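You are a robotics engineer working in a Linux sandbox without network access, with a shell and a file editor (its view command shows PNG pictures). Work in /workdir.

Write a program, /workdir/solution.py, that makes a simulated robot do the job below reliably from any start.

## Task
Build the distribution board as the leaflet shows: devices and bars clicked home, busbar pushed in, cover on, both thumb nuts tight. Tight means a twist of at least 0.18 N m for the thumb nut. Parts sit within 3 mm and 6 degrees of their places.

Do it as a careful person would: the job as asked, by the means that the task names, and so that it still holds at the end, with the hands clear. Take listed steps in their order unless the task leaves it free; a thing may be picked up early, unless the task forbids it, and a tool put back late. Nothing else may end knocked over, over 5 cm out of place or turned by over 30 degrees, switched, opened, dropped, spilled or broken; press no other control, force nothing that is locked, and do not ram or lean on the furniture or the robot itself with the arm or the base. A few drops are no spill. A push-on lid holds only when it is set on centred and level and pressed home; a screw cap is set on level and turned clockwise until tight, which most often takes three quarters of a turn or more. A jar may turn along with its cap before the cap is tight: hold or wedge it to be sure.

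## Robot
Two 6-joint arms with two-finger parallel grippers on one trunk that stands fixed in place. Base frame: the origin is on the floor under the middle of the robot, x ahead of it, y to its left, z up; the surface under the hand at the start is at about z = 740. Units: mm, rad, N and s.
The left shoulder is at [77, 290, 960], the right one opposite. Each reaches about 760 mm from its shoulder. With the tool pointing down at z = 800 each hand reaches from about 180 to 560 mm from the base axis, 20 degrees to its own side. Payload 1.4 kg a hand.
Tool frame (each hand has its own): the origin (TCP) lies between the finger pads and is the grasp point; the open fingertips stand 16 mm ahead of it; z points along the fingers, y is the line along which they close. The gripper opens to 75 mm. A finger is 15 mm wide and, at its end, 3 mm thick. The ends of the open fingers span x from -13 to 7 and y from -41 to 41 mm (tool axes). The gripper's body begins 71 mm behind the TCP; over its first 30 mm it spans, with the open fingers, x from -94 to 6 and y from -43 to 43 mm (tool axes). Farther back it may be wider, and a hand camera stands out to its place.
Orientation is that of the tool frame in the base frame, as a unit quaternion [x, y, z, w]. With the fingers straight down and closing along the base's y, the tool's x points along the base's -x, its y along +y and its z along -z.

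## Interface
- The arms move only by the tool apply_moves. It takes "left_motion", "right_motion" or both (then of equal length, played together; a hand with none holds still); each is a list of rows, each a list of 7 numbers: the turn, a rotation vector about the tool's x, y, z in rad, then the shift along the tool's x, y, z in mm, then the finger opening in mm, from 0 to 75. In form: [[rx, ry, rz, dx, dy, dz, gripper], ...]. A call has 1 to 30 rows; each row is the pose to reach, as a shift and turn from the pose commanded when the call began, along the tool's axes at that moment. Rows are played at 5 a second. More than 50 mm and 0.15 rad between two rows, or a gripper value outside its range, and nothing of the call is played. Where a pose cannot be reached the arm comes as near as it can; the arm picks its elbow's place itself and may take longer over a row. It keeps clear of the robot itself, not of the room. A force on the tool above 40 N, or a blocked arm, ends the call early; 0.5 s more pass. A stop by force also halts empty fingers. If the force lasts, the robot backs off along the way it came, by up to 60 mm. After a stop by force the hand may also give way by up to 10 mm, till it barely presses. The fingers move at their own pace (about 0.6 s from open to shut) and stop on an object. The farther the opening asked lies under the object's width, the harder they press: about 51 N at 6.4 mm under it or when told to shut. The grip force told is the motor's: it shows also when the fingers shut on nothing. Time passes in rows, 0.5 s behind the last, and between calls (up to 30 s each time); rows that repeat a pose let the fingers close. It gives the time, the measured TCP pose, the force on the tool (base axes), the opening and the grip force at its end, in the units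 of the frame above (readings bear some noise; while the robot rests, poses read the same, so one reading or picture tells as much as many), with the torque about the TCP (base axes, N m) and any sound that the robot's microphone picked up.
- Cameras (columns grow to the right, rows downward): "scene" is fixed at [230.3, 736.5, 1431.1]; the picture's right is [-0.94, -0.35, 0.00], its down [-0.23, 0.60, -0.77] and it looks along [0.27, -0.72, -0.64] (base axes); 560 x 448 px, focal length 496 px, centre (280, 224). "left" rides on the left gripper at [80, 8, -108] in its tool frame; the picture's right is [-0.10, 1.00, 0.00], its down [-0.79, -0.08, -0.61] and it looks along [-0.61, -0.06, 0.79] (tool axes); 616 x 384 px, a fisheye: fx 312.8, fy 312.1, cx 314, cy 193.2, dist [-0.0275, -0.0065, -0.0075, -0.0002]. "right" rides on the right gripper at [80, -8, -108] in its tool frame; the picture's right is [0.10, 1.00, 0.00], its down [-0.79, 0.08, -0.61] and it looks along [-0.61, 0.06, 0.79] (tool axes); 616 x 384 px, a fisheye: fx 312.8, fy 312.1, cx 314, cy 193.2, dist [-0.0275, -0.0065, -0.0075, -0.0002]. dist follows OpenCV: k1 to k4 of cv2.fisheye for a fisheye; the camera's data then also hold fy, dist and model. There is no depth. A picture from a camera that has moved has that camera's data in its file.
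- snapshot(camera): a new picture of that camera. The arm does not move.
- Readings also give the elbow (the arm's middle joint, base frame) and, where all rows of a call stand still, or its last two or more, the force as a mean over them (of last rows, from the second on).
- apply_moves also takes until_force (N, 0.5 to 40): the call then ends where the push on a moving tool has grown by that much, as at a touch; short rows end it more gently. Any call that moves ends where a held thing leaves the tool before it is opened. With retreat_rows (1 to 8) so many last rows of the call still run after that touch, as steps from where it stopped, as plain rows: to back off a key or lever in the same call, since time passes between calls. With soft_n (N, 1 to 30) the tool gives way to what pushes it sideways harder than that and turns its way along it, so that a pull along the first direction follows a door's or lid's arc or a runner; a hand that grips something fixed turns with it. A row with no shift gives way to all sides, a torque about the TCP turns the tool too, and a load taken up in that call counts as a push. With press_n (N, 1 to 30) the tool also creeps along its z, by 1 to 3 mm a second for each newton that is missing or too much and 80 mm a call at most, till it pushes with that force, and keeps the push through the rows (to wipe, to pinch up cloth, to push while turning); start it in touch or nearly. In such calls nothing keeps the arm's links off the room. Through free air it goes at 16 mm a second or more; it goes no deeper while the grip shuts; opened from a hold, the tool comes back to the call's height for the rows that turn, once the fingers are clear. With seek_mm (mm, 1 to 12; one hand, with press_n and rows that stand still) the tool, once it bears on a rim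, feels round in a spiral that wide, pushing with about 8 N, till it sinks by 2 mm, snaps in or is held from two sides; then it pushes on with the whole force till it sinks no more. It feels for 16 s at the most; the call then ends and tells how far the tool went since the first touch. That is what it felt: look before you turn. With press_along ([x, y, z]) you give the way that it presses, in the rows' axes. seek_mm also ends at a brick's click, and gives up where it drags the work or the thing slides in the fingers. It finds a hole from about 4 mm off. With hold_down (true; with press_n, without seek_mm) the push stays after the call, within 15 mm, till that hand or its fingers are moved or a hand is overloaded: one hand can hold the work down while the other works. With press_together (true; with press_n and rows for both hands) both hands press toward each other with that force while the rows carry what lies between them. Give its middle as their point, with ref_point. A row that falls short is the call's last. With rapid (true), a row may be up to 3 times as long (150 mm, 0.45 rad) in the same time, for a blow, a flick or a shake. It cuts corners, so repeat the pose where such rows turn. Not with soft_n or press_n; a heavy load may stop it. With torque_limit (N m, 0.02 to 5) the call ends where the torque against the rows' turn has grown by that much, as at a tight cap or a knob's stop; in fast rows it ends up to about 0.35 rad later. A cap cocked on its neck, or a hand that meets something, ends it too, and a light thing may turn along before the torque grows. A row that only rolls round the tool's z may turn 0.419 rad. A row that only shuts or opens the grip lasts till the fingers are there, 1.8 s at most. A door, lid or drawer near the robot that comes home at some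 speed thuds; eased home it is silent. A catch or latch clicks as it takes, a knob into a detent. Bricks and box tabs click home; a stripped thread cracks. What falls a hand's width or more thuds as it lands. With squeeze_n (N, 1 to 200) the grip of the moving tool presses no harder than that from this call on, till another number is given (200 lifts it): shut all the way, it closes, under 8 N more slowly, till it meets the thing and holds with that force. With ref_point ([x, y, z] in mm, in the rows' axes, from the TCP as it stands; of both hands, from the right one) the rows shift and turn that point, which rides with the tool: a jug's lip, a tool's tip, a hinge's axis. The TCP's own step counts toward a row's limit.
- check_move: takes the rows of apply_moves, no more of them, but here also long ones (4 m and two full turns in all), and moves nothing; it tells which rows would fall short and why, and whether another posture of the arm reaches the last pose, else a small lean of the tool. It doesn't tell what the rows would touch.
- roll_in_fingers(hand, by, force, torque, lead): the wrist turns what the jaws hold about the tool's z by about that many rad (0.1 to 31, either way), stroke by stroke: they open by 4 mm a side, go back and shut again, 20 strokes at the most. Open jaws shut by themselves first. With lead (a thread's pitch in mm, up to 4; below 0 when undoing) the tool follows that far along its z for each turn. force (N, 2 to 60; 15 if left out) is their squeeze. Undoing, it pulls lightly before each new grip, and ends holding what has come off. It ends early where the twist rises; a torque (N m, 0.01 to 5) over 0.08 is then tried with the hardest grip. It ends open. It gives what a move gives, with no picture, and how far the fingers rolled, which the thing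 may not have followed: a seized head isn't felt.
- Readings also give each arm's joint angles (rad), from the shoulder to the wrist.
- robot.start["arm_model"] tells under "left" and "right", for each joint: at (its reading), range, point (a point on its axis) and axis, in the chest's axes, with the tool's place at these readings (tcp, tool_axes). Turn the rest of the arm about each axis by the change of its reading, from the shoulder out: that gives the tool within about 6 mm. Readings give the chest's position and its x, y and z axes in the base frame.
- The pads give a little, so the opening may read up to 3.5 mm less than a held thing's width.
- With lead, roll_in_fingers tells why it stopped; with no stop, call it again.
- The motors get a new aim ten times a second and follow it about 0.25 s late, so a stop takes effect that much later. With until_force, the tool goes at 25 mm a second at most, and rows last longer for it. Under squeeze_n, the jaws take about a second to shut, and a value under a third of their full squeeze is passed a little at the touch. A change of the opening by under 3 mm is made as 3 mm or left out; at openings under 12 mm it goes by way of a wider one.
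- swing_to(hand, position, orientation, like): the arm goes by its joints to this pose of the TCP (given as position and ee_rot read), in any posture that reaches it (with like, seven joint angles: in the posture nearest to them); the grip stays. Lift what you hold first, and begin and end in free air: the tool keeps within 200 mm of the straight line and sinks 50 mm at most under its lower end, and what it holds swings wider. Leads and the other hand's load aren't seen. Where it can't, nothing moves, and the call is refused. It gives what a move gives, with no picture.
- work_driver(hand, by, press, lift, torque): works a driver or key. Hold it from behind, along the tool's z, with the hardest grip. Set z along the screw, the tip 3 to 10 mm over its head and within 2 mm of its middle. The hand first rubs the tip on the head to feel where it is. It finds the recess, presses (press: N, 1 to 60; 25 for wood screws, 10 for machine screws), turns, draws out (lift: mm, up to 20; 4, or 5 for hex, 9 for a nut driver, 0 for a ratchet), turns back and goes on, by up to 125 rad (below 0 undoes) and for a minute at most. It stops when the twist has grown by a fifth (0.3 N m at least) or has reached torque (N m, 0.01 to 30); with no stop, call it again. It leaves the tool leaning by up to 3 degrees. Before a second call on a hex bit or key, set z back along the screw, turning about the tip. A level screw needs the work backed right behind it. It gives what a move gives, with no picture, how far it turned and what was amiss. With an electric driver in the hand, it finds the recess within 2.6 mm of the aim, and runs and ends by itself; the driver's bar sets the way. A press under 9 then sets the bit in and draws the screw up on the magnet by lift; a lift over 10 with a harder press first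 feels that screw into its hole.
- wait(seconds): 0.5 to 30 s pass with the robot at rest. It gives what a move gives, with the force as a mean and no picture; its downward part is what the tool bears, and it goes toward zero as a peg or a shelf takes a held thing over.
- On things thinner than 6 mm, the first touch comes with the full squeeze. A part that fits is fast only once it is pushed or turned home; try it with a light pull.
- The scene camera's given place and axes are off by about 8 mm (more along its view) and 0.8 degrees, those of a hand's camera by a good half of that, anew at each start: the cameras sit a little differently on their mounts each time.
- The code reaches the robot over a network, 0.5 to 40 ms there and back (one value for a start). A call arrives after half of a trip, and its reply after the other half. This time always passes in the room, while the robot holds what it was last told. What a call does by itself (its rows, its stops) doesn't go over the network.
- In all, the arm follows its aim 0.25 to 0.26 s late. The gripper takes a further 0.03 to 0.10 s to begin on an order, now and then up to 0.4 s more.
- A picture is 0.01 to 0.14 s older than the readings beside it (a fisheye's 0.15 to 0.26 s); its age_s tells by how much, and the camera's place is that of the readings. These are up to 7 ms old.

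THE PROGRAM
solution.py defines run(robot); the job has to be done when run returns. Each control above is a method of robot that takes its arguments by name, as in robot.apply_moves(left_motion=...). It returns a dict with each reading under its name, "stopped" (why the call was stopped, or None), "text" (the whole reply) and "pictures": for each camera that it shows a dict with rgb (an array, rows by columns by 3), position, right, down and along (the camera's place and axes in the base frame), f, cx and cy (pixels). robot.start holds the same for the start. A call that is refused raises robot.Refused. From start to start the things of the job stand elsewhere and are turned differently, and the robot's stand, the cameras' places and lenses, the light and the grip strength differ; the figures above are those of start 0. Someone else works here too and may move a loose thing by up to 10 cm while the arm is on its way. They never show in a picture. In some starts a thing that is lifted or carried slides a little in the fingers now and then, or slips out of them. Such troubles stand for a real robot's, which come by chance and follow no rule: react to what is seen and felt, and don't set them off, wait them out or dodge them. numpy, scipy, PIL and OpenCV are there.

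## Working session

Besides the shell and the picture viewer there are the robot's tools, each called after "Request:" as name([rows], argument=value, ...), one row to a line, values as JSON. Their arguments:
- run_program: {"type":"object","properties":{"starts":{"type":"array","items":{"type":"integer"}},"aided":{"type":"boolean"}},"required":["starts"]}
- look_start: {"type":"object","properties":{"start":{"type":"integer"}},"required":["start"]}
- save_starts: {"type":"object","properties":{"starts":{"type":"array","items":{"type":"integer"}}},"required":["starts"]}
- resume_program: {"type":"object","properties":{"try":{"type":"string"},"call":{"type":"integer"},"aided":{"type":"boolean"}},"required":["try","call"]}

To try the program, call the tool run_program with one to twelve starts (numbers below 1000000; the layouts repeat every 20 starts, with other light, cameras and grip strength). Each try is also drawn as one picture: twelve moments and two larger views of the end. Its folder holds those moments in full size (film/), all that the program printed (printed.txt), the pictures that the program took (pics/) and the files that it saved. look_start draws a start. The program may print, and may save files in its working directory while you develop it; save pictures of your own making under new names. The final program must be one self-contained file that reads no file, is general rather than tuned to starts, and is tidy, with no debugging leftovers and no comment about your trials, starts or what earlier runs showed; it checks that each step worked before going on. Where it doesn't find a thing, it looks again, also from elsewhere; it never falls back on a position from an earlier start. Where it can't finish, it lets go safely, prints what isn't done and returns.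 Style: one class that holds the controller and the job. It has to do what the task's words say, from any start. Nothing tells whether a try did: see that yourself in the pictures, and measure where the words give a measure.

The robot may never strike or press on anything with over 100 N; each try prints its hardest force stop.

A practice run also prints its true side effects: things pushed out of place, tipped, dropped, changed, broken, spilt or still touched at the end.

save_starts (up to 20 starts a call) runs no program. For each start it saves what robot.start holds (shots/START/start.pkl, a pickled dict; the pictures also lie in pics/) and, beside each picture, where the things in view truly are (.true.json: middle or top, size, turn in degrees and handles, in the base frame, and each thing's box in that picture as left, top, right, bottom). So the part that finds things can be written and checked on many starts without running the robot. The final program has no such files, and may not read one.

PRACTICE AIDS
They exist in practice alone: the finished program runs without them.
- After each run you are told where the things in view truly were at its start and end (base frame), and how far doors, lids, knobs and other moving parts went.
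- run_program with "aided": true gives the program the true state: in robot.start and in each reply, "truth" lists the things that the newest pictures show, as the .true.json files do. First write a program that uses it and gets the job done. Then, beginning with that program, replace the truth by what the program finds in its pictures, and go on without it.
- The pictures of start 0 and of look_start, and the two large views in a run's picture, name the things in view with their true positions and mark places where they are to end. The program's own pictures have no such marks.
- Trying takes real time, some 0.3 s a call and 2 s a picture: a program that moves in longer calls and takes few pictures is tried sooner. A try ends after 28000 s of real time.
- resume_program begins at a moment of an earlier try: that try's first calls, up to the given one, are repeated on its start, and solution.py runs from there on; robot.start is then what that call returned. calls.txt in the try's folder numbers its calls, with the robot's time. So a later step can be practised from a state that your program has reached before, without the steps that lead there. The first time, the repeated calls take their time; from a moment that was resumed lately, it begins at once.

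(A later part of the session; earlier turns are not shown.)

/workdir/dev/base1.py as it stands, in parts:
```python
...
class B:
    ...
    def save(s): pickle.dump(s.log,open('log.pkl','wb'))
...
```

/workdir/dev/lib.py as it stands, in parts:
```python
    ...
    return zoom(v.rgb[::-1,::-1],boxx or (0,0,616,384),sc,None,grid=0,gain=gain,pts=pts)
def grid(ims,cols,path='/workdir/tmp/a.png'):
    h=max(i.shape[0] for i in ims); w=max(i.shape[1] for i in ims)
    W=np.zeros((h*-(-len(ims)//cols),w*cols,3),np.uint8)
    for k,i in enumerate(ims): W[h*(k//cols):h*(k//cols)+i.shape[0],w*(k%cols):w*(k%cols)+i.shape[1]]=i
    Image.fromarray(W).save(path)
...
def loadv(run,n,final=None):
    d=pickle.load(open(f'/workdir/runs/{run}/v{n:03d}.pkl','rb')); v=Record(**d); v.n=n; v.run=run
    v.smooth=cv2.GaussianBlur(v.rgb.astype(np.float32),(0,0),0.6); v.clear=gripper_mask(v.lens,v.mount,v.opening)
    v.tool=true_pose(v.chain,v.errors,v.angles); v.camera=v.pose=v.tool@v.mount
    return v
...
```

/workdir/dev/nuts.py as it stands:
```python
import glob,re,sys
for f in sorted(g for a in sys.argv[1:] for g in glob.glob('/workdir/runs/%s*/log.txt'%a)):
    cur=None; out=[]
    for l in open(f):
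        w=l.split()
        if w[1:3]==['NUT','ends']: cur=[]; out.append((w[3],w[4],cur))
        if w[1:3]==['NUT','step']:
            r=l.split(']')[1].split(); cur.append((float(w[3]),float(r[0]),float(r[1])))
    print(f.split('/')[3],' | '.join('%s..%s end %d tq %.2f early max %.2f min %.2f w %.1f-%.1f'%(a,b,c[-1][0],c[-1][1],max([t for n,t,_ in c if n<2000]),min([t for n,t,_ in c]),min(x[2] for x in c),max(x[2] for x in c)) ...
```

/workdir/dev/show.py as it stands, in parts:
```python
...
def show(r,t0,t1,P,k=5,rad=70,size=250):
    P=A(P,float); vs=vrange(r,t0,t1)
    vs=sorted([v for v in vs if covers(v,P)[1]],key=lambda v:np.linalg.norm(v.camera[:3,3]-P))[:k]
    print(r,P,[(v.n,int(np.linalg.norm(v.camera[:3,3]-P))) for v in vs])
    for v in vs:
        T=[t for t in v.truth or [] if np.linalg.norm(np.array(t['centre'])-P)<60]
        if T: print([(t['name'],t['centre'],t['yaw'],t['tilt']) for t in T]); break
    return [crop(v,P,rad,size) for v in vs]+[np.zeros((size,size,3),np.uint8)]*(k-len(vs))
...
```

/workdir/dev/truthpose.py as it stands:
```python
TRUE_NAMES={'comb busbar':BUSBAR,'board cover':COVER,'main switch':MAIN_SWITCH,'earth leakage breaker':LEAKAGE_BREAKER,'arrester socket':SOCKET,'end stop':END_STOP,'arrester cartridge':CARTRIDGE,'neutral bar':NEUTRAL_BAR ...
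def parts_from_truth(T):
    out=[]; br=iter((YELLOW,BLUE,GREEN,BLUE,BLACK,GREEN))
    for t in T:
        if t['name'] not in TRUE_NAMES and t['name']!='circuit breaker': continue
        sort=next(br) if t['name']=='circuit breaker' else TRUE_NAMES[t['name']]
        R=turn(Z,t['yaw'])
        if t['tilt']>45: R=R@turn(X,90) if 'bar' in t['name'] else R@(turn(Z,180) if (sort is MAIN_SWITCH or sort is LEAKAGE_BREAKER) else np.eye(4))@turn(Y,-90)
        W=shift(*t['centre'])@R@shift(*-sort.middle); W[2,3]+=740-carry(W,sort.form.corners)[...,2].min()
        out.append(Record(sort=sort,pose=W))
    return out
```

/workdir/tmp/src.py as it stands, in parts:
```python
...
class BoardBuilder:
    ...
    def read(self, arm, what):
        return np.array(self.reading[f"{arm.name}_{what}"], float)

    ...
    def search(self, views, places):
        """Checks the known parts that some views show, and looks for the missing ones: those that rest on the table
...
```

```bash
cd /workdir; awk '$1>=508 && $1<=542' runs/047_start338/log.txt | cut -c1-330 | grep  " rows "
```

```text
508.7   #363 r 1 rows [ 558.4 -130.7  776. ] err [0.4 1.4 1.2] F [0.6 0.2 1.7] w 55.10 g 51.80  
509.4   #364 r 1 rows [ 558.6 -132.1  775.6] err [1.  0.5 4.4] F [-0.8 -0.2  2. ] w 55.10 g 51.50  
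510.3   #365 r 2 rows [ 558.5 -132.1  775.1] err [13.   4.  26.5] F [1.4 1.7 8.2] w 55.10 g 51.70  
511.0   #366 r 1 rows [ 557.4 -130.7  773.9] err [24.4  9.7 44.5] F [ 2.2  0.4 11.9] w 55.10 g 52.20  
511.9   #367 r 1 rows [ 557.  -132.6  772.5] err [37.2 12.3 61.5] F [-2.8  0.  17.7] w 55.10 g 51.90  
512.6   #368 r 1 rows [ 556.9 -131.9  772. ] err [48.1 16.7 75.2] F [-0.7 -0.3 20.4] w 55.10 g 52.00  
513.6   #369 r 1 rows [ 556.1 -131.7  771. ] err [58.8 20.8 87.8] F [-2.  -1.2 23.9] w 55.10 g 51.90  
514.3   #370 r 1 rows [ 554.4 -132.4  768.8] err [68.9 24.2 98.8] F [-0.8 -0.4 27.1] w 55.10 g 51.90  
515.8   #371 r 5 rows [ 557.9 -130.6  775.5] err [ 5.3  3.1 15.1] F [-1.2  0.1  4.5] w 55.10 g 52.50  
516.9   #372 r 3 rows [ 552.9 -132.2  781.3] err [ -5.   -1.4 -10.7] F [-0.1  0.6 -0.5] w 55.10 g 52.10  
517.9   #373 r 2 rows [ 556.7 -130.4  786.1] err [-1.7  1.7 -2. ] F [ 3.   1.4 -1.1] w 55.10 g 51.60  
518.6   #374 r 1 rows [ 556.9 -131.1  785.8] err [-1.5  1.  -2.2] F [-0.4 -0.4  0. ] w 55.10 g 51.80  
520.4   #376 r 4 rows [ 546.6 -134.7  779.2] err [-1.3  2.  -3.1] F [ 0.5  0.6 -0.6] w 55.10 g 51.50  
521.5   #377 r 2 rows [ 540.5 -138.   773.8] err [0.3 2.8 1.1] F [-2.1 -1.   0.3] w 55.10 g 51.50  
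522.2   #378 r 1 rows [ 540.7 -138.2  774. ] err [0.2 3.3 1.3] F [-1.  -0.4  0.7] w 55.10 g 51.80  
523.0   #379 r 1 rows [ 540.9 -138.2  774.2] err [0.3 3.9 1.6] F [0.  1.1 1.2] w 55.10 g 51.80  
523.9   #380 r 2 rows [ 537.4 -137.9  785.1] err [-2.5  0.8 -5.5] F [ 1.4  0.2 -1. ] w 55.10 g 51.90  
524.8   #381 r 2 rows [ 546.5 -135.5  786.2] err [-0.5  0.4 -0.6] F [-2.4 -0.2 -0.8] w 55.10 g 52.20  
525.5   #382 r 1 rows [ 546.7 -135.4  786.5] err [-0.3  0.5 -0.3] F [-1.   0.2  0.7] w 55.10 g 51.90  
527.1   #384 r 4 rows [ 520.  -143.8  776.3] err [-1.8  1.4 -3.6] F [ 3.2  1.6 -1. ] w 55.10 g 51.70  
528.0   #385 r 2 rows [ 516.9 -144.7  776. ] err [2.9 4.3 4.5] F [ 1.2 -0.6  1.1] w 55.10 g 52.30  
528.7   #386 r 1 rows [ 517.1 -145.7  775.7] err [2.7 4.6 4.3] F [-0.1 -0.3  0.4] w 55.10 g 52.10  
529.4   #387 r 1 rows [ 517.6 -146.1  775.9] err [3.  4.8 4.5] F [0.6 0.7 2.2] w 55.10 g 52.00  
530.4   #388 r 2 rows [ 512.6 -147.4  784.3] err [-3.5 -0.7 -7.9] F [-1.2 -1.3  0.5] w 55.10 g 52.10  
531.5   #389 r 3 rows [ 520. -144.  783.] err [-1.7  0.6 -1.7] F [-1.9  0.1 -0.1] w 55.10 g 52.20  
532.2   #390 r 1 rows [ 520.3 -144.1  783.3] err [-1.4  0.5 -1.4] F [-0.1 -0.4 -0.3] w 55.10 g 52.60  
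533.8   #392 r 4 rows [ 498.4 -150.2  779.5] err [1.6 2.  1.8] F [2.3 1.8 1. ] w 55.10 g 52.00  
534.7   #393 r 2 rows [ 496.2 -150.2  791. ] err [-2.3  0.1 -5.1] F [-2.1  0.1 -1.6] w 55.10 g 52.20  
539.0   #394 r 17 rows [ 480.4 -304.5  777.7] err [ 1.1 -0.2 -3.4] F [-2.8  0.3 -0.5] w 55.10 g 51.80  
539.7   #395 r 1 rows [ 480.4 -304.4  777.9] err [ 1.1 -0.1 -3.1] F [-1.   0.6 -0.4] w 55.10 g 52.50  
540.6   #397 r 2 rows [ 479.9 -304.1  766. ] err [ 0.6  0.9 -0.6] F [-0.9 -0.4  0.8] w 55.10 g 51.90  
```

```bash
cd /workdir; cat > dev/shorts.py <<'E'
import sys,glob,re,collections
D=collections.defaultdict(list)
for run in sys.argv[1:]:
  for d in sorted(glob.glob('runs/%s_*'%run)):
    name=None; cur=None
    for l in open(d+'/log.txt'):
        w=l.split()
        if w[1]=='PLAN': name=re.match(r'(.*?) (left|right)',' '.join(w[2:])).group(1); lean=re.search(r'w (\S+) lean \S+ (\S+)',l).groups(); cur=[]
        elif w[1]=='SHORT': cur.append(float(w[2]))
        elif w[1]=='ENTERED': D['bar' if name.endswith(' bar') else 'dev' if 'breaker' in name or 'switch' in name else name].append((d[-3:],w[0],lean,cur,w[2]=='True',w[3]=='True')); cur=[]
for k,v in D.items():
    print(k,len(v),'entered',sum(x[4] or x[5] for x in v),'clicked',sum(x[5] for x in v))
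    for x in v:
        if not(x[4] or x[5]): print('    ',x[0],x[1],x[2],x[3])
E
python dev/shorts.py 039 040 047
```

```text
bar 106 entered 76 clicked 5
     307 429.6 ('56.00', '20.00') [3.32, 4.38]
     309 461.5 ('14.00', '15.00') [2.61, 3.71]
     310 329.5 ('56.00', '30.00') [3.69, 4.02]
     310 347.5 ('56.00', '30.00') [3.58, 4.22]
     310 363.7 ('56.00', '30.00') [3.47, 4.18]
     310 378.8 ('56.00', '30.00') [4.18, 4.8]
     312 504.2 ('56.00', '20.00') []
     312 510.0 ('56.00', '20.00') []
     312 516.3 ('56.00', '20.00') []
     312 523.5 ('56.00', '20.00') []
     322 431.4 ('14.00', '25.00') [3.25, 4.4]
     322 445.1 ('14.00', '25.00') [3.53, 4.34]
     322 461.3 ('14.00', '25.00') [2.67, 4.2]
     322 479.2 ('14.00', '25.00') [3.06, 3.78]
     323 455.9 ('56.00', '20.00') [6.76, 7.61]
     323 468.7 ('56.00', '20.00') [7.13, 7.13]
     336 574.8 ('14.00', '25.00') [1.69, 4.09]
     338 515.8 ('56.00', '15.00') [3.4, 3.79]
     338 523.0 ('56.00', '15.00') []
     338 529.4 ('56.00', '15.00') []
     338 533.8 ('56.00', '15.00') []
     338 566.8 ('56.00', '20.00') []
     338 571.2 ('56.00', '20.00') []
     338 576.3 ('56.00', '20.00') []
     338 610.6 ('56.00', '25.00') []
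     338 617.8 ('56.00', '25.00') []
     338 624.5 ('56.00', '25.00') []
     338 659.8 ('56.00', '25.00') []
     338 666.2 ('56.00', '25.00') []
     338 672.4 ('56.00', '25.00') []
dev 298 entered 294 clicked 286
     310 928.6 ('44.60', '40.00') []
     310 940.4 ('44.60', '40.00') []
     340 562.2 ('35.40', '20.00') [4.12, 4.76]
     352 711.6 ('44.60', '40.00') [2.23, 3.79]
arrester socket 38 entered 36 clicked 36
     306 1160.9 ('44.00', '45.00') [3.96, 5.33]
     321 1199.2 ('44.00', '45.00') [4.39, 5.21]
end stop 36 entered 36 clicked 36
arrester cartridge 40 entered 37 clicked 29
     300 1072.7 ('34.00', '45.00') [6.15, 7.13]
     307 1128.2 ('34.00', '45.00') [5.78, 7.5]
     337 1045.0 ('34.00', '50.00') [6.01, 6.86]
busbar 36 entered 36 clicked 0
cover 37 entered 36 clicked 0
     310 1333.1 ('46', '5.00') []
```

```bash
cd /workdir; awk '$1>=545 && $1<=590' runs/047_start338/log.txt | cut -c1-130 | grep -v " rows " ; echo; awk '$1>=490 && $1<=512' runs/040_start312/log.txt | cut -c1-130 | grep -v " rows "; cat src/d_arm.py | head -120
```

```text
545.1 PLAN earth bar right 2.52 w 56.00 lean 20.00 20.00 skew 0 at [ 479. -301.  751.] seat real 861 cpu 99
549.0   #404 view 74 right
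549.0 refit earth bar 0.34 0.34 151.50 [ 0.2   5.86 -1.6 ] 0.06
549.0 aim 0.28 1.78 5.88
550.2 servo [-0.24  1.81  1.17] [-0.18  0.31  0.21]
551.0 servo [-1.44  0.82 -0.16] [-0.02  0.06 -0.23]
551.7 servo [-0.53 -0.77 -0.37] [-0.02 -0.1  -0.23]
552.6 servo [1.24 0.75 0.72] [-0.31 -0.09 -0.02]
553.3 servo [ 1.07 -0.15  0.42] [ 0.01 -0.01  0.42]
561.6   #415 view 75 right
561.6 grip 0.33 118.50 [-3.85  0.07 -1.92 -0.11 20.17  0.02]
564.4   #418 view 76 right
564.4 grip 0.41 118.50 [-1.27  0.06  0.07 -0.01  3.55 -0.11]
564.4 local board 0.54 1021.00 [ 1.62 -0.74  0.51 -0.17  0.09 -0.13]
565.9 servo [-46.72 -11.8   -4.21] [ 0.69 -0.05 -0.02]
566.8 servo [-49.21 -13.26  -7.11] [-0.22  0.07 -0.03]
566.8 ENTERED False False
570.0   #424 view 77 right
570.0 grip 0.41 118.50 [-0.66  0.07  0.86 -0.11  0.04 -0.04]
570.0 local board 0.55 1100.50 [ 0.65 -1.35  0.71 -0.05  0.01 -0.06]
571.2 servo [-48.94 -13.05  -6.58] [ 0.05  0.03 -0.02]
571.2 ENTERED False False
574.0   #429 view 78 right
574.0 grip 0.43 118.50 [-0.33  0.03  0.54 -0.1   0.07  0.  ]
574.0 local board 0.55 1102.00 [ 0.93 -1.29  0.43 -0.09 -0.02 -0.06]
575.4 servo [-47.06 -12.93  -6.36] [ 0.5   0.07 -0.24]
576.3 servo [-49.25 -14.23  -7.16] [-0.18  0.08  0.1 ]
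576.3 ENTERED False False
577.2 CHECKPOINT step 432
582.2   #435 view 79 right
582.2 grip 0.45 118.50 [-0.8  -0.03  1.22 -0.02  0.84  0.1 ]
583.5 servo [-0.81  1.42 -1.5 ] [ 0.05 -0.14  0.19]
585.0 down [ 1.63  0.1  -0.15  0.29 -0.22  0.11]
588.1 PLAN earth bar right 2.77 w 56.00 lean 25.00 25.00 skew 0 at [ 478. -300.  751.] seat real 906 cpu 104

490.2   #347 view 65 right
490.2 refit earth bar 0.55 0.26 113.00 [-1.09 -0.54 -0.44] 0.65
490.2 aim 0.38 1.85 1.53
491.5 servo [0.88 0.13 4.22] [ 0.1  -0.2  -0.13]
492.2 servo [0.07 0.52 0.28] [ 0.1  -0.08 -0.12]
493.2 servo [-2.33 -0.02 -0.96] [ 0.11  0.14 -0.12]
493.9 servo [-1.83  0.39 -0.15] [ 0.2   0.14 -0.25]
494.7 servo [1.29 0.58 0.19] [-0.2   0.02  0.03]
495.4 servo [1.54 1.11 0.45] [-0.09 -0.31  0.01]
500.7   #359 view 66 right
500.7 grip 0.52 87.00 [ 0.74  0.05  0.36  0.27  2.06 -0.36]
500.7 local board 0.53 790.00 [ 0.58 -0.21 -0.06 -0.18  0.16  0.1 ]
502.0 servo [ -0.88  -0.76 -10.12] [-0.04 -0.66 -0.14]
502.7 servo [-0.58 -1.2  -9.1 ] [-0.15 -0.4  -0.32]
503.5 servo [-0.33 -1.2  -8.74] [-0.27 -0.4  -0.32]
504.2 servo [-0.82 -1.01 -8.82] [-0.49 -0.42 -0.21]
504.2 ENTERED False False
506.7   #367 view 67 right
506.7 grip 0.53 87.50 [-0.47  0.1  -0.08  0.19  1.83 -0.31]
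506.7 local board 0.53 790.00 [ 0.72 -0.52 -0.12 -0.13 -0.03  0.2 ]
507.8 servo [ -0.86   0.53 -10.35] [-0.09 -0.52 -0.44]
508.5 servo [-0.51 -1.12 -9.59] [-0.19 -0.19 -0.49]
509.3 servo [-0.52  0.18 -9.07] [-0.31 -0.31 -0.4 ]
510.0 servo [-1.1  -1.38 -8.9 ] [-0.43 -0.32 -0.41]
510.0 ENTERED False False
# ---------------------------------------------------------------- the arm
# Its angles are: heading, shoulder, elbow, wrist pitch, wrist sway and roll.

JOINTS = [0, 1, 3, 4, 5, 6]
STIFFNESS = np.array([80e3, 80e3, 80e3, 10e3, 10e3, 10e3])  # N mm per rad
# How far the readings may be off: joint offsets, sag of shoulder, pitch and sway, the arm's foot, the tool.
ERROR_SPREAD = np.r_[np.radians([1.0, 0.7, 0.7, 4.0, 1.5, 4.0, 0.4, 0.9, 0.7]),
                     4.0, 4.0, 4.0, np.radians([0.5, 0.5, 0.01]), 1.5, 1.5, 2.0, np.radians([0.5, 0.5, 0.5])]


def chain_of(model, chest):
    """The measures and angle limits of an arm from the robot's model of it."""
    point, axis = np.array(model["point"])[JOINTS] + chest, np.array(model["axis"])[JOINTS]
    tool = frame(np.transpose(model["tool_axes"]), model["tcp"] + chest)
    wrist = point[5] + axis[5] * (axis[5] @ (point[4] - point[5]))
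    chain = Record(foot=np.r_[point[0, :2], point[1, 2]], lead=np.linalg.norm((point[1] - point[0])[:2]),
                   links=np.linalg.norm(np.diff([*point[1:4], wrist], axis=0), axis=1),
                   wrist=carry(inverse(tool), wrist))
    angles = angles_of(chain, tool)
    nudged = tool_pose(chain, angles + 0.01 * np.eye(6))
    sense = np.sign((untwist(nudged @ inverse(tool))[:, 3:] * axis).sum(1))
    travel = np.array(model["range"])[JOINTS] - np.array(model["at"])[JOINTS, None]
    chain.limits = np.sort(angles[:, None] + sense[:, None] * travel).T
    return chain


def joint_points(chain, angles):
    """Places of shoulder, elbow, pitch joint and wrist."""
    heading, slopes = angles[..., :1], np.cumsum(angles[..., 1:4], -1)[..., None]
    outward = np.cos(heading) * X + np.sin(heading) * Y
    links = chain.links[:, None] * (np.sin(slopes) * outward[..., None, :] + np.cos(slopes) * Z)
    return np.cumsum(np.concatenate([(chain.foot + chain.lead * outward)[..., None, :], links], -2), -2)


def tool_pose(chain, angles):
    points = joint_points(chain, angles)
    heading, sway, roll = angles[..., :1], angles[..., 4:5], angles[..., 5:]
    side, link = np.cos(heading) * Y - np.sin(heading) * X, unit(points[..., 3, :] - points[..., 2, :])
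    back, ahead = np.cross(side, link), np.cos(sway) * link + np.sin(sway) * side
    front = np.cos(roll) * back + np.sin(roll) * np.cross(ahead, back)
    pose = np.zeros(angles.shape[:-1] + (4, 4)) + np.eye(4)
    pose[..., :3, :3] = np.stack([front, np.cross(ahead, front), ahead], -1)
    pose[..., :3, 3] = points[..., 3, :] - pose[..., :3, :3] @ chain.wrist
    return pose


def angles_of(chain, pose):
    """The inverse of tool_pose; out of reach the arm comes out stretched."""
    wrist = pose[..., :3, :3] @ chain.wrist + pose[..., :3, 3] - chain.foot
    front, ahead = pose[..., :3, 0], pose[..., :3, 2]
    outward = unit(wrist * (1, 1, 0))
    side = np.cross(Z, outward)
    link = unit(ahead - dot(ahead, side)[..., None] * side)
    joint = wrist - chain.links[2] * link
    far, high, (upper, fore) = dot(joint, outward) - chain.lead, joint[..., 2], chain.links[:2]
    elbow = np.arccos(np.clip((far ** 2 + high ** 2 - upper ** 2 - fore ** 2) / (2 * upper * fore), -1, 1))
    shoulder = np.arctan2(far, high) - np.arctan2(fore * np.sin(elbow), upper + fore * np.cos(elbow))
    pitch = np.pi - np.arctan2(dot(link, outward), -link[..., 2]) - shoulder - elbow
    back = np.cross(side, link)
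    return np.stack([np.arctan2(outward[..., 1], outward[..., 0]), shoulder, elbow, pitch,
                     np.arcsin(dot(ahead, side)), np.arctan2(dot(front, np.cross(ahead, back)), dot(front, back))], -1)


def slack(chain, angles):
    """Radians to the nearest joint limit; a nearly stretched elbow counts as one."""
    room = np.minimum(angles - chain.limits[0], chain.limits[1] - angles).min(-1)
    return np.minimum(room, angles[..., 2] - 0.3)


def limited(chain, angles, margin):
    return np.clip(angles, chain.limits[0] + margin, chain.limits[1] - margin)


def joint_errors(errors, angles):
    loads = np.sin([angles[..., 1] - 0.6, angles[..., 1:4].sum(-1), angles[..., 4]])
    return errors[:6] + np.moveaxis(loads, 0, -1) * errors[6:9] @ np.eye(6)[[1, 3, 4]]


def foot_error(chain, errors):
    return shift(*chain.foot) @ twist(errors[9:15]) @ shift(*-chain.foot)


def true_pose(chain, errors, angles):
    """Where the tool really is when the motors read these angles."""
    return foot_error(chain, errors) @ tool_pose(chain, angles + joint_errors(errors, angles)) @ twist(errors[15:])


def motor_angles(chain, errors, pose):
    """The inverse of true_pose."""
    angles = angles_of(chain, inverse(foot_error(chain, errors)) @ pose @ inverse(twist(errors[15:])))
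    return angles - joint_errors(errors, angles - joint_errors(errors, angles))


def slack_at(arm, tools):
    return slack(arm.chain, motor_angles(arm.chain, arm.errors, tools))


def aim_beyond(chain, errors, angles, point, force):
    """How far the soft motors must aim beyond some angles for a point of the tool to exert a force."""
    points = true_pose(chain, errors, angles + 1e-4 * np.eye(7, 6)) @ np.r_[point, 1]
    return (points[:6] - points[6])[:, :3] / 1e-4 @ force / STIFFNESS


def calibrate(arms, board):
    """Fits both arms' errors to their sightings of the board, and returns the board's pose."""
    size = len(ERROR_SPREAD)
    for _ in range(4):
        matrix = np.diag(np.r_[1e-4, 1e-4, 1, np.tile(ERROR_SPREAD ** -2, len(arms))])
        pull = -np.concatenate([np.zeros(3)] + [arm.errors / ERROR_SPREAD ** 2 for arm in arms])
        for number, arm in enumerate(arms):
            if not arm.sightings:
                continue
            angles, seen, whiten = (np.array(column) for column in zip(*arm.sightings))

            def misses(errors, pose):
                steps = untwist(inverse(pose) @ true_pose(arm.chain, errors, angles) @ arm.mount @ seen)
                return (whiten @ steps[..., None])[..., 0]

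            miss = misses(arm.errors, board)
            slopes = np.stack([misses(arm.errors, board @ twist(step)) - miss for step in 1e-4 * np.eye(6)[[0, 1, 5]]]
```

```bash
cd /workdir; cat dev/show.py; grep -E "view|refit|grip " runs/047_start338/log.txt | awk '$1>=486 && $1<=802' | cut -c1-110
```

```text
exec(open('/workdir/dev/dlib.py').read())
A=np.array
def vrange(r,t0,t1):
    a,b=view_at(r,t0),view_at(r,t1)
    vs=[loadv(r,n) for n in range(a+1,b+1)]
    for v in vs: v.smooth=balanced(v.rgb,v.clear)
    return vs
def show(r,t0,t1,P,k=5,rad=70,size=250):
    P=A(P,float); vs=vrange(r,t0,t1)
    vs=sorted([v for v in vs if covers(v,P)[1]],key=lambda v:np.linalg.norm(v.camera[:3,3]-P))[:k]
    print(r,P,[(v.n,int(np.linalg.norm(v.camera[:3,3]-P))) for v in vs])
    for v in vs:
        T=[t for t in v.truth or [] if np.linalg.norm(np.array(t['centre'])-P)<60]
        if T: print([(t['name'],t['centre'],t['yaw'],t['tilt']) for t in T]); break
    return [crop(v,P,rad,size) for v in vs]+[np.zeros((size,size,3),np.uint8)]*(k-len(vs))
def known_of(v,without=None):
    return [(BOARD,v.board)]+[(SORT[k].form,v.board@s) for k,s in v.mounted]+[(SORT[k].form,p) for k,p in v.loose]
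def cp_before(r,t):
    n=None
    for l in open(f'/workdir/runs/{r}/log.txt'):
        w=l.split()
        if float(w[0])>t: break
        if w[1]=='CHECKPOINT' and w[2]=='step': n=int(w[3])
    b=loadcp(r,n)[0]; b.log=lambda *a:None
    return b
def fixcp(b):
    b.leaflet=(LEAFLET_STAND,b.leaflet[1]); b.log=lambda *a:None
    return b
def drop_events(r):
    """(time, checkpoint call, view numbers of the first circle) for each loss"""
    L=[l.split() for l in open(f'/workdir/runs/{r}/log.txt')]; out=[]
    for i,w in enumerate(L):
        if w[1]!='LOST': continue
        j=next((k for k in range(i,len(L)) if L[k][1:3]==['CHECKPOINT','step']),None)
        if j is None or L[j+1][1]!='SEARCH': continue
        ns=[]
        for k in range(j+2,len(L)):
            if not L[k][1].startswith('#') and L[k][1] not in('board','NO','SEARCH'): break
            if L[k][2]=='view': ns.append(int(L[k][3]))
        out.append((float(w[0]),int(L[j][3]),ns))
    return out
def bviews(r,ns):
    vs=[loadv(r,n) for n in ns]
    for v in vs: v.smooth=balanced(v.rgb,v.clear)
    return vs
491.3   #345 view 68 right
491.3 refit earth bar 0.41 0.32 149.50 [  0.98 -13.2   -1.44] 4.56
502.9   #356 view 69 right
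502.9 grip 0.41 116.50 [-0.69 -0.09 -0.11  0.12  2.41  0.11]
518.6   #375 view 70 right
518.6 grip 0.40 115.50 [-0.61  0.01 -0.24  0.07  6.94 -0.1 ]
525.5   #383 view 71 right
525.5 grip 0.52 94.50 [-3.2  -0.02 -1.43  0.11  6.65 -0.01]
532.2   #391 view 72 right
532.2 grip 0.50 92.50 [-1.39  0.07  0.69  0.07  6.65 -0.24]
539.7   #396 view 73 right
539.7 grip 0.56 91.50 [-1.1  -0.    1.34 -0.01  1.26  0.06]
549.0   #404 view 74 right
549.0 refit earth bar 0.34 0.34 151.50 [ 0.2   5.86 -1.6 ] 0.06
561.6   #415 view 75 right
561.6 grip 0.33 118.50 [-3.85  0.07 -1.92 -0.11 20.17  0.02]
564.4   #418 view 76 right
564.4 grip 0.41 118.50 [-1.27  0.06  0.07 -0.01  3.55 -0.11]
570.0   #424 view 77 right
570.0 grip 0.41 118.50 [-0.66  0.07  0.86 -0.11  0.04 -0.04]
574.0   #429 view 78 right
574.0 grip 0.43 118.50 [-0.33  0.03  0.54 -0.1   0.07  0.  ]
582.2   #435 view 79 right
582.2 grip 0.45 118.50 [-0.8  -0.03  1.22 -0.02  0.84  0.1 ]
592.0   #443 view 80 right
592.0 refit earth bar 0.34 0.24 153.50 [ 0.21  8.82 -1.9 ] 0.22
603.0   #452 view 81 right
603.0 grip 0.40 109.00 [ 3.52 -0.01  5.76 -0.11  5.53  0.12]
605.2   #455 view 82 right
605.2 grip 0.37 112.50 [-8.26  0.03 -2.49 -0.02 19.64  0.03]
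614.5   #464 view 83 right
614.5 grip 0.32 88.50 [-0.42 -0.03 -0.4   0.14  0.4  -0.14]
620.6   #472 view 84 right
620.6 grip 0.46 112.50 [-0.27 -0.01  0.19  0.04  2.42  0.  ]
630.5   #480 view 85 right
630.5 grip 0.45 113.50 [ 0.07 -0.01 -0.16 -0.02  0.28  0.05]
640.0   #488 view 86 right
640.0 refit earth bar 0.34 0.22 151.50 [-1.13  7.4  -1.92] 0.28
652.9   #499 view 87 right
652.9 grip 0.40 124.00 [-5.69 -0.1  -5.45  0.02 10.59  0.14]
655.2   #502 view 88 right
655.2 grip 0.40 121.00 [-2.15 -0.03  0.19  0.16  8.96 -0.19]
662.5   #510 view 89 right
662.5 grip 0.44 123.00 [-1.02  0.01  0.35  0.    2.08 -0.07]
669.3   #518 view 90 right
669.3 grip 0.54 103.00 [-0.37 -0.01  0.52  0.05  0.16 -0.01]
677.2   #527 view 91 right
677.2 grip 0.45 125.00 [ 0.21 -0.03  0.05 -0.04 -0.27  0.06]
688.4   #535 view 92 right
688.4 refit earth bar 0.30 0.29 130.00 [-5.76 -4.61 -0.04] 0.35
701.7   #549 view 93 right
704.0   #552 view 94 right
706.5   #555 view 95 right
709.6   #558 view 96 right
712.5   #561 view 97 right
715.4   #564 view 98 right
726.7   #567 view 99 right
726.7 refit earth bar 0.68 0.56 126.50 [-2.12 -0.23 -0.12] 0.17
738.0   #577 view 100 right
738.0 grip 0.71 108.50 [ 0.03  0.03  0.35  0.14  0.12 -0.14]
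749.4   #585 view 101 right
749.4 refit earth bar 0.68 0.55 119.00 [1.42 2.56 0.4 ] 1.14
757.7   #589 view 102 right
757.7 refit earth bar 0.00 0.00 10.00 [-0. -0.  0.] 0.00
774.2   #602 view 103 right
774.2 grip 0.72 87.00 [ 2.58  0.01 -2.95  0.05 -0.73 -0.07]
789.6   #612 view 104 right
789.6 refit earth bar 0.61 0.46 148.50 [-1.47  3.43 -0.16] 0.15
801.4   #622 view 105 right
801.4 grip 0.61 116.50 [-0.53 -0.06  0.82  0.17 -0.15 -0.18]
```

```bash
cd /workdir; cat dev/dlib.py | head -40; python - <<'E'
import pickle,numpy as np,cv2,sys
exec(open('dev/show.py').read())
r='047_start338'; ims=[]
for n in (66,67,68,69,74,75,76,80,104,105):
    v=loadv(r,n); rgb=v.rgb
    im=cv2.resize(np.clip(rgb[70:230,225:405]*1.3,0,255).astype(np.uint8),(306,272),interpolation=cv2.INTER_CUBIC); cv2.putText(im,str(n),(4,16),0,.6,(255,255,0)); ims.append(im)
Image.fromarray(np.vstack([np.hstack(ims[:5]),np.hstack(ims[5:])])).save('tmp/a.png')
E
```

```text
exec(open('/workdir/dev/lib.py').read()); exec(open('/workdir/dev/truthpose.py').read())
BOARDS=json.load(open('/workdir/tmp/boards.json'))
def survey_set(run,n=None):
    """views of a survey with the final calibration, board, truth parts in the program's frame"""
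    if n is None:
        n=0
        for l in open(f'/workdir/runs/{run}/log.txt'):
            if 'gauge' in l or 'SURVEYED' in l: break
            n+=' view ' in l
    views=[loadv(run,k) for k in range(n)]
    last={v.hand:v for v in views}; fin=views[-1]; errors={fin.hand:fin.errors,('left' if fin.hand=='right' else 'right'):fin.other[1]}
    keep=[]; seen={}
    for v in views:
        seen[v.hand]=seen.get(v.hand,0)+1
        if seen[v.hand]<=2: continue
        v.errors=errors[v.hand]; v.camera=v.pose=true_pose(v.chain,v.errors,v.angles)@v.mount; keep.append(v)
    key=int(run.split('start')[1])%20; B=BOARDS[str(key)]; gauge=fin.board@inverse(shift(B[0],B[1],748)@turn(Z,B[2]))
    parts=parts_from_truth(json.load(open(f'/workdir/shots/{key}/pics/000_scene.true.json'))['things'])
    for p in parts: p.pose=gauge@p.pose
    return keep,fin.board,parts
SETS=['030_start101','029_start102','029_start103','029_start104','030_start105','030_start106','030_start108','030_start109','030_start112','030_start114','030_start116','016_start0','016_start10','016_start11','016_start13']
def near_views(views,P,k=6,far=480):
    c=[(np.linalg.norm(v.camera[:3,3]-P),v) for v in views if in_sight(v,project(v.lens,carry(inverse(v.camera),P)))]
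    return [v for d,v in sorted(c,key=lambda e:e[0])[:k] if d<far]
def true_parts(run):
    return [Record(sort=SORT[k],pose=P) for k,P in pickle.load(open('/workdir/tmp/refined.pkl','rb'))[run]]
def bset(run):
    views,board,_=survey_set(run)
    for v in views: v.smooth=balanced(v.rgb,v.clear)
    return views,board
def cached_maps(run,views,fresh=False):
    f='/workdir/tmp/maps_%s.npy'%run
    if fresh or not os.path.exists(f): np.save(f,np.array([paint_maps(views,l) for l in range(12)]).astype(np.float16))
    return np.load(f).astype(np.float32)
```

View /workdir/tmp/a.png

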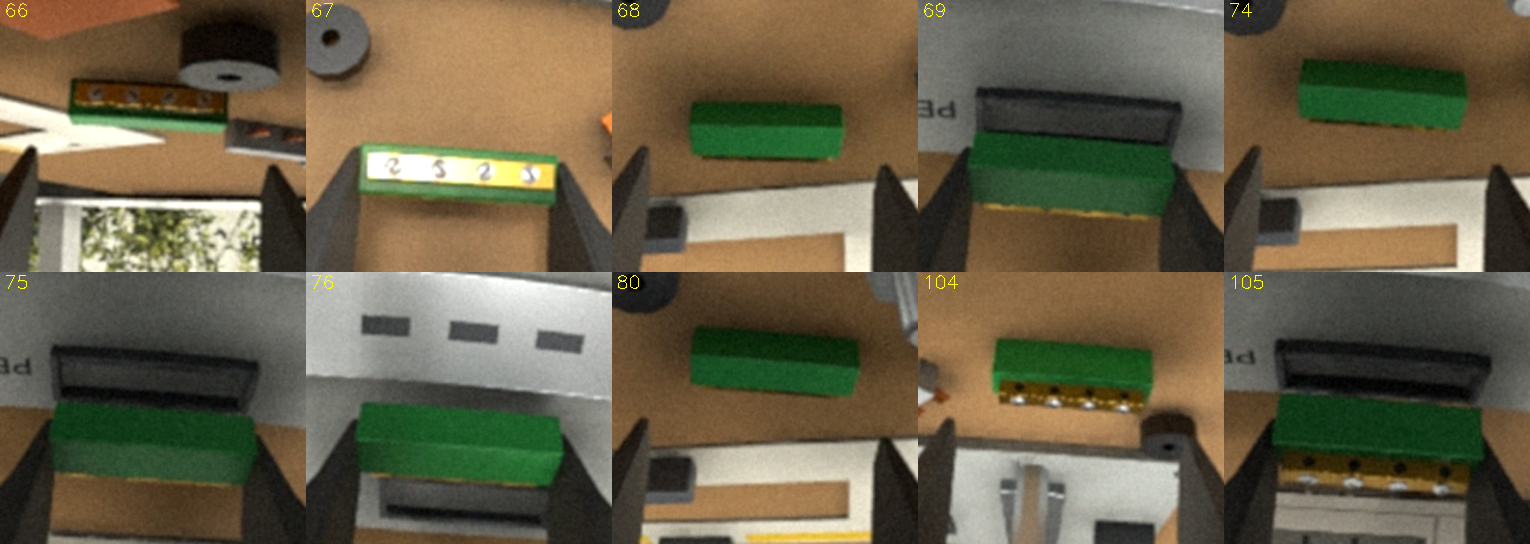

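```bash
cd /workdir; cat > dev/refits.py <<'E'
import sys,glob,re,collections,numpy as np
rows=[]
for run in sys.argv[1:]:
  for d in sorted(glob.glob('runs/%s_*'%run)):
    down={}; name=None
    for l in open(d+'/log.txt'):
        w=l.split()
        if w[1]=='PLAN': name=re.match(r'(.*?) (left|right)',' '.join(w[2:])).group(1); lean=re.search(r'w (\S+) lean (\S+) (\S+)',l).groups()
        elif w[1]=='down': down[name]=(l.split('down')[1].strip(),lean)
        elif w[1]=='FOUND': down.pop(re.match(r'(.*?) \[',' '.join(w[2:])).group(1),None)
        elif w[1]=='refit':
            m=re.match(r'\S+ refit (.*?) (-?[\d.]+) (-?[\d.]+) ([\d.]+) \[(.*)\] (\S+)',l); n=m.group(1); sh=np.array(m.group(5).split(),float)
            rows.append((d[-3:],w[0],n,float(m.group(2)),float(m.group(3)),float(m.group(4)),np.linalg.norm(sh),down.pop(n,None)))
print(len(rows),sum(r[7] is not None for r in rows))
for r in rows:
    if r[5]>=20 and (r[6]>8 or r[7] and r[6]>5.5 or r[3]+.5*r[4]<.55): print(r[0],r[1],r[2],r[3],r[4],'shift %.1f'%r[6],r[7] or '')
E
python dev/refits.py 039 040 047 | cut -c1-150; grep -n "def credit" -A6 src/e_detect.py
```

```text
1570 455
300 1224.3 thumb nut 0.03 -1.04 shift 3.9 ('[ 1.83 -0.87 -1.74 -0.05 -0.44  0.22]', ('25.30', '0.00', '0.00'))
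301 310.1 earth bar 0.39 0.17 shift 3.7 
302 465.9 main switch 0.11 -0.82 shift 9.4 
303 317.7 neutral bar 0.41 0.14 shift 2.4 
303 321.9 neutral bar 0.29 -0.29 shift 1.9 
304 287.1 neutral bar 0.39 0.11 shift 1.4 
304 491.0 earth bar 0.41 0.23 shift 1.5 
304 1017.5 blue breaker 0.63 -0.2 shift 1.0 
305 309.6 neutral bar 0.5 0.47 shift 6.4 ('[0.36 0.89 2.4  0.38 0.23 0.32]', ('56.00', '50.00', '40.00'))
305 1024.9 arrester socket 0.65 1.18 shift 7.8 ('[-1.26  1.46  1.26 -0.13  0.42 -0.31]', ('46.00', '45.00', '45.00'))
309 410.6 earth bar 0.33 0.22 shift 1.0 
309 1253.4 arrester cartridge 0.66 0.34 shift 6.7 ('[-0.4  -0.12  1.64  0.17  0.25  0.06]', ('34.00', '50.00', '40.00'))
310 1017.8 arrester socket 0.18 -0.17 shift 14.6 
310 1629.1 thumb nut 0.39 0.25 shift 1.2 
311 1040.8 end stop 0.0 -0.98 shift 3.2 
312 1970.3 thumb nut 0.19 0.34 shift 7.1 ('[  19.72 -109.83   66.71  -16.23   -6.09   -5.44]', ('25.30', '10.10', '10.00'))
315 947.8 arrester socket 0.08 -0.82 shift 12.7 
315 1614.7 thumb nut 0.48 -0.0 shift 1.1 
317 271.3 neutral bar 0.34 0.06 shift 1.5 
317 914.2 end stop 0.02 -1.05 shift 15.9 
319 847.6 blue breaker 0.1 0.23 shift 13.5 ('[-13.02  11.    28.39   2.92   3.73   0.42]', ('17.60', '10.00', '10.00'))
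320 276.8 neutral bar 0.53 0.44 shift 6.4 ('[1.48 1.32 1.67 0.72 0.53 0.92]', ('56.00', '50.00', '40.00'))
320 1167.8 thumb nut 0.01 -1.48 shift 6.1 
321 255.4 neutral bar 0.55 0.52 shift 7.6 ('[ 1.44  1.54 -1.73  0.53  0.19  0.4 ]', ('56.00', '50.00', '40.00'))
321 311.5 earth bar 0.44 0.14 shift 4.3 
322 1597.6 thumb nut 0.02 -0.09 shift 1.9 
323 433.0 earth bar 0.37 0.2 shift 1.5 
323 1085.3 cover 0.04 -0.36 shift 23.8 
336 848.4 earth leakage breaker 0.73 1.19 shift 12.8 ('[ 1.38  1.29  1.95  0.16  0.62 -0.68]', ('44.60', '35.00', '35.00'))
338 406.7 earth bar 0.32 0.32 shift 9.7 ('[-0.04 -0.14  3.99  0.34 -0.4  -0.17]', ('56.00', '50.00', '40.00'))
338 491.3 earth bar 0.41 0.32 shift 13.3 ('[-0.6   0.44  3.75  0.57 -0.33 -0.24]', ('56.00', '50.00', '40.00'))
338 549.0 earth bar 0.34 0.34 shift 6.1 ('[0.56 0.86 0.75 0.19 0.06 0.25]', ('56.00', '15.00', '15.00'))
338 592.0 earth bar 0.34 0.24 shift 9.0 ('[ 1.63  0.1  -0.15  0.29 -0.22  0.11]', ('56.00', '20.00', '20.00'))
338 640.0 earth bar 0.34 0.22 shift 7.7 ('[ 1.16 -1.26  3.07  0.14 -0.2   0.33]', ('56.00', '25.00', '25.00'))
338 688.4 earth bar 0.3 0.29 shift 7.4 ('[-0.58 -0.75  1.81 -0.16 -0.02  0.05]', ('56.00', '25.00', '25.00'))
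338 1426.6 arrester socket 0.13 -0.14 shift 19.0 
339 277.6 neutral bar 0.04 -1.35 shift 11.3 
339 1145.0 arrester cartridge 0.7 0.59 shift 7.2 ('[ 1.04 -0.82 -0.97 -0.01 -0.26  0.11]', ('34.00', '40.00', '40.00'))
339 1555.0 thumb nut 0.4 0.2 shift 4.1 
340 775.5 green breaker 0.64 0.91 shift 6.5 ('[ 1.74 -0.18  0.83  0.16 -0.17  0.  ]', ('17.60', '45.00', '45.00'))
341 316.0 earth bar 0.39 0.19 shift 3.3 
351 232.5 busbar 0.43 0.27 shift 15.8 
354 326.7 neutral bar 0.41 0.22 shift 0.7 
354 1440.9 arrester cartridge 0.02 -1.32 shift 2.5 
355 1047.0 busbar 0.55 0.73 shift 6.4 ('[ 1.23  1.05  1.76  0.46 -0.55 -0.24]', ('16', '45.00', '45.00'))
355 1149.3 thumb nut 0.62 0.56 shift 5.6 ('[ 1.45  1.1  -1.42  0.1  -0.18  0.11]', ('25.30', '0.00', '0.00'))
355 1397.8 thumb nut 0.0 -1.54 shift 2.2 
227:def credit(part):
228-    """About a half or more for a part that is there, and less than a third for one that is not."""
229-    return part.edges + 0.25 * min(part.colours, 0.4)
230-
231-
232-def mark_evidence(view, pose):
233-    """Above zero where a view shows yellow or green on a mark at a pose, and below where it should but does not."""
```

```bash
cd /workdir; cat >> dev/shorts.py <<'E'
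print(sorted((x[3],x[2][0][:2]) for x in D['bar'] if x[4] or x[5]))
E
python dev/shorts.py 034 035 036 039 040 047 | tail -1; for r in 039_start310 040_start322; do grep -E "grip |local board|SHORT|PUSH 27|ENTERED|PLAN" runs/$r/log.txt | awk '/PLAN/{p=($0~/ bar .*seat/)} p' | cut -c1-100 | head -42 | grep -v PLAN | tail -32; echo; done
```

```text
[([-1.03, -0.01], '14'), ([-0.82, 0.79], '56'), ([-0.69, 0.94], '56'), ([-0.63, -0.66], '14'), ([-0.53, 1.71], '14'), ([-0.42, 1.67], '14'), ([-0.36, 0.79], '56'), ([-0.36, 1.21], '14'), ([-0.35, 0.58], '56'), ([-0.35, 1.43], '14'), ([-0.09, 0.18], '56'), ([-0.07, 0.86], '14'), ([-0.06, 0.65], '56'), ([-0.05, 0.88], '56'), ([-0.05, 0.94], '56'), ([-0.04, 1.2], '14'), ([0.07, 0.64], '14'), ([0.11, 1.44], '14'), ([0.11, 1.54], '56'), ([0.12, 1.32], '56'), ([0.19, 0.82], '14'), ([0.21, 0.5], '56'), ([0.22, 0.44], '14'), ([0.24, 1.6], '14'), ([0.36, 0.78], '56'), ([0.37, 2.53], '14'), ([0.41, -0.43], '56'), ([0.45, 0.84], '56'), ([0.45, 1.22], '14'), ([0.47, 2.03], '14'), ([0.5, 0.51], '56'), ([0.51, 0.72], '14'), ([0.51, 2.39], '14'), ([0.54, 1.5], '56'), ([0.55, 1.75], '56'), ([0.61, 1.71], '14'), ([0.62, -0.4], '56'), ([0.63, 2.13], '14'), ([0.69, 2.08], '56'), ([0.72, 0.69], '56'), ([0.75, 2.06], '56'), ([0.77, 1.66], '56'), ([0.86, 1.88], '14'), ([0.87, 1.19], '14'), ([0.89, 1.99], '14'), ([0.91, 1.6], '14'), ([0.91, 2.51], '14'), ([0.95, 2.28], '56'), ([0.97, 1.61], '56'), ([0.97, 2.92], '14'), ([1.01, 1.59], '56'), ([1.02, 1.6], '14'), ([1.03, 2.7], '14'), ([1.11, 1.92], '56'), ([1.11, 2.0], '14'), ([1.12, 2.22], '56'), ([1.32, 2.62], '14'), ([1.33, 0.29], '56'), ([1.33, 3.48], '14'), ([1.48, 0.6], '14'), ([1.5, 1.69], '56'), ([1.51, 2.17], '14'), ([1.51, 2.9], '14'), ([1.62, 3.0], '14'), ([1.65, 2.28], '56'), ([1.84, 2.46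], '56'), ([1.88, 2.83], '14'), ([1.97, 2.26], '14'), ([1.97, 2.59], '56'), ([2.2, 2.62], '56'), ([2.28, 2.91], '14'), ([2.34, 2.94], '14'), ([2.42, 1.86], '14'), ([2.71, 2.55], '14'), ([2.77, 3.12], '56'), ([3.03, 3.03], '14')]
329.5 ENTERED False False
332.5 grip 0.62 114.50 [-0.07  0.    0.11 -0.02 -0.04  0.05]
332.5 local board 0.57 907.50 [-0.29  0.48  0.86  0.09 -0.09 -0.  ]
342.2 SHORT 3.58 1.20 False
347.5 SHORT 4.22 1.23 False
347.5 ENTERED False False
350.6 grip 0.63 114.50 [ 0.14  0.02 -0.23  0.06 -0.05 -0.06]
350.6 local board 0.57 909.00 [-0.39  0.67  0.88  0.16 -0.03  0.05]
358.4 SHORT 3.47 1.13 False
363.7 SHORT 4.18 0.38 False
363.7 ENTERED False False
366.6 grip 0.54 86.50 [ 0.32  0.03 -0.43 -0.02  0.72  0.  ]
366.6 local board 0.57 926.50 [ 0.41 -0.17  0.53  0.08 -0.06 -0.07]
374.0 SHORT 4.18 0.47 False
378.8 SHORT 4.80 2.19 False
378.8 ENTERED False False
383.4 grip 0.57 107.00 [-0.39 -0.07  0.77 -0.04 -2.06  0.06]
404.1 grip 0.53 116.50 [-0.31  0.05 -0.3   0.16 -0.58 -0.2 ]
404.1 local board 0.58 893.50 [-0.58  0.71  0.95  0.06 -0.17  0.03]
411.9 SHORT 0.75 1.36 False
417.2 SHORT 2.06 0.08 False
417.2 ENTERED True False
421.1 local board 0.59 938.50 [ 0.36 -0.18  0.61  0.06 -0.09 -0.2 ]
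427.2 local board 0.65 646.50 [-1.09  0.88  0.14  0.28  0.16 -0.06]
491.1 grip 0.51 116.50 [-0.53 -0.1   1.16  0.14  0.61 -0.02]
491.1 local board 0.51 896.50 [ 0.96 -0.52  0.68 -0.09  0.09 -0.02]
499.7 SHORT 1.12 0.73 False
504.2 PUSH 27 [ 0.22 -5.44 -5.36 -1.04 -0.26  0.3 ]
506.0 SHORT 2.22 1.30 False
506.0 ENTERED True False
509.9 local board 0.55 905.50 [ 0.51 -1.03  0.69 -0.08  0.03  0.22]
515.5 local board 0.66 639.00 [ 1.86 -0.41 -0.75  0.51  0.16 -0.1 ]

323.3 ENTERED True False
327.2 local board 0.70 608.50 [-0.71  0.77  1.75  0.44  0.03 -0.  ]
337.2 local board 0.60 729.50 [ 0.08 -0.47  0.85  0.33 -0.17 -0.03]
418.0 grip 0.62 54.00 [-1.26 -0.31  1.75 -0.04 -0.29 -0.25]
418.0 local board 0.66 682.00 [-0.37 -0.75 -0.27  0.61  0.08  0.08]
426.0 SHORT 3.25 0.37 False
431.4 SHORT 4.40 0.65 False
431.4 ENTERED False False
434.4 grip 0.64 53.00 [ 0.02 -0.03 -0.1  -0.01 -0.   -0.01]
434.4 local board 0.64 699.50 [-0.13 -0.67 -0.71  0.59  0.02 -0.01]
439.9 SHORT 3.53 0.20 False
445.1 SHORT 4.34 0.36 False
445.1 ENTERED False False
448.1 grip 0.63 54.00 [-0.02 -0.02  0.06 -0.05  0.44  0.05]
448.1 local board 0.64 700.00 [-0.63 -1.07 -0.33  0.65  0.05  0.12]
456.1 SHORT 2.67 0.69 False
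461.3 SHORT 4.20 0.37 False
461.3 ENTERED False False
464.5 grip 0.64 54.00 [ 0.06  0.01 -0.16 -0.02 -0.08  0.01]
464.5 local board 0.65 705.00 [-0.36 -0.88 -0.58  0.59 -0.02  0.07]
474.0 SHORT 3.06 0.28 False
479.2 SHORT 3.78 0.61 False
479.2 ENTERED False False
483.7 grip 0.68 54.00 [ 0.18 -0.05 -0.45 -0.11  0.22  0.17]
504.7 grip 0.46 119.50 [ 0.2  -0.06 -0.3   0.1  -0.47 -0.12]
504.7 local board 0.54 860.00 [ 2.21  0.32  0.6  -0.01  0.05 -0.01]
511.9 SHORT -0.82 1.18 False
516.0 PUSH 27 [-1.34  5.65 -7.95  1.16  0.57  0.36]
517.8 SHORT 0.79 0.81 False
517.8 ENTERED True False
521.6 local board 0.56 856.50 [ 0.57 -0.23  1.05 -0.08  0.03  0.08]
527.6 local board 0.54 731.50 [-0.55 -0.52 -0.21  0.31 -0.17  0.18]
```

```bash
cd /workdir; cat runs/0{39,40,44,45,47}_*/log.txt | grep -o "heard[^|]*" | sed -E 's/[0-9.]+/N/g' | sort | uniq -c | sort -rn | head; python dev/nuts.py 047 | head -30
```

```text
    467 heard: snap
      7 heard: thud 
      3 heard: snap 
      2 heard: pop
047_start336 75..-105 end 2212 tq 0.57 early max 0.08 min -0.01 w 23.0-23.2 | 55..-125 end 2199 tq 0.53 early max 0.09 min -0.02 w 23.0-24.6
047_start337 85..-140 end 2197 tq 0.55 early max 0.15 min -0.04 w 22.9-23.6 | 60..-120 end 2195 tq 0.59 early max 0.08 min -0.03 w 23.2-23.6
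047_start338 85..-95 end 2379 tq 0.75 early max 0.20 min -0.03 w 23.1-23.4 | 80..-100 end 2218 tq 0.67 early max 0.10 min -0.03 w 23.1-23.4
047_start339 90..-135 end 2312 tq 0.55 early max 0.17 min -0.01 w 23.2-23.2 | 95..-85 end 2385 tq 0.90 early max 0.11 min -0.01 w 23.2-24.4
047_start340 70..-110 end 2205 tq 0.65 early max 0.08 min -0.04 w 23.2-23.8 | 60..-120 end 2201 tq 0.65 early max 0.10 min -0.05 w 23.2-23.4
047_start341 90..-135 end 2208 tq 0.61 early max 0.13 min 0.00 w 23.1-23.3 | 55..-125 end 2203 tq 0.61 early max 0.09 min -0.03 w 23.1-23.7
047_start342 80..-100 end 2220 tq 0.53 early max 0.16 min -0.04 w 23.1-24.8 | 65..-115 end 2228 tq 0.58 early max 0.19 min -0.02 w 23.1-23.6
047_start343 80..-100 end 2204 tq 0.55 early max 0.15 min -0.01 w 23.2-23.2 | 80..-100 end 2270 tq 0.67 early max 0.08 min -0.03 w 23.2-24.8
047_start351 5..-85 end 2186 tq 0.58 early max 0.09 min -0.05 w 22.9-24.8 | 60..-165 end 2200 tq 0.69 early max 0.11 min -0.02 w 23.2-24.7
047_start352 35..-55 end 2230 tq 0.53 early max 0.07 min -0.01 w 22.9-23.4 | 115..-110 end 2229 tq 0.53 early max 0.09 min -0.03 w 23.0-24.8
047_start354 80..-100 end 2218 tq 0.56 early max 0.08 min -0.04 w 23.0-23.4 | 70..-110 end 2240 tq 0.78 early max 0.09 min -0.04 w 22.9-24.7
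047_start355 85..-95 end 2212 tq 0.64 early max 0.09 min -0.02 w 23.1-23.3 | 70..-110 end 2201 tq 0.54 early max 0.08 min -0.03 w 23.1-24.2
```

```bash
cd /workdir; grep -H "heard: pop" runs/0[34]*/log.txt | cut -c1-200
```

```text
runs/031_start203/log.txt:935.0   #794 r 10 rows [ 502.1 -156.1  839.6] err [ 1.5 -2.5 -0.6] F [ 3.5  0.9 -0.7] w 44.10 g 56.10  heard: pop
runs/040_start312/log.txt:527.6   #390 r 10 rows [ 418.2 -366.7  793.6] err [-3.5  2.2 12.7] F [ 0.   0.5 -0.6] w 54.90 g 58.70  heard: pop
runs/047_start341/log.txt:827.3   #693 r 4 rows [ 487.9 -121.4  822.9] err [ 0.8  2.  11.8] F [ 2.4 -1.1  2.4] w 44.20 g 49.70  heard: pop
```

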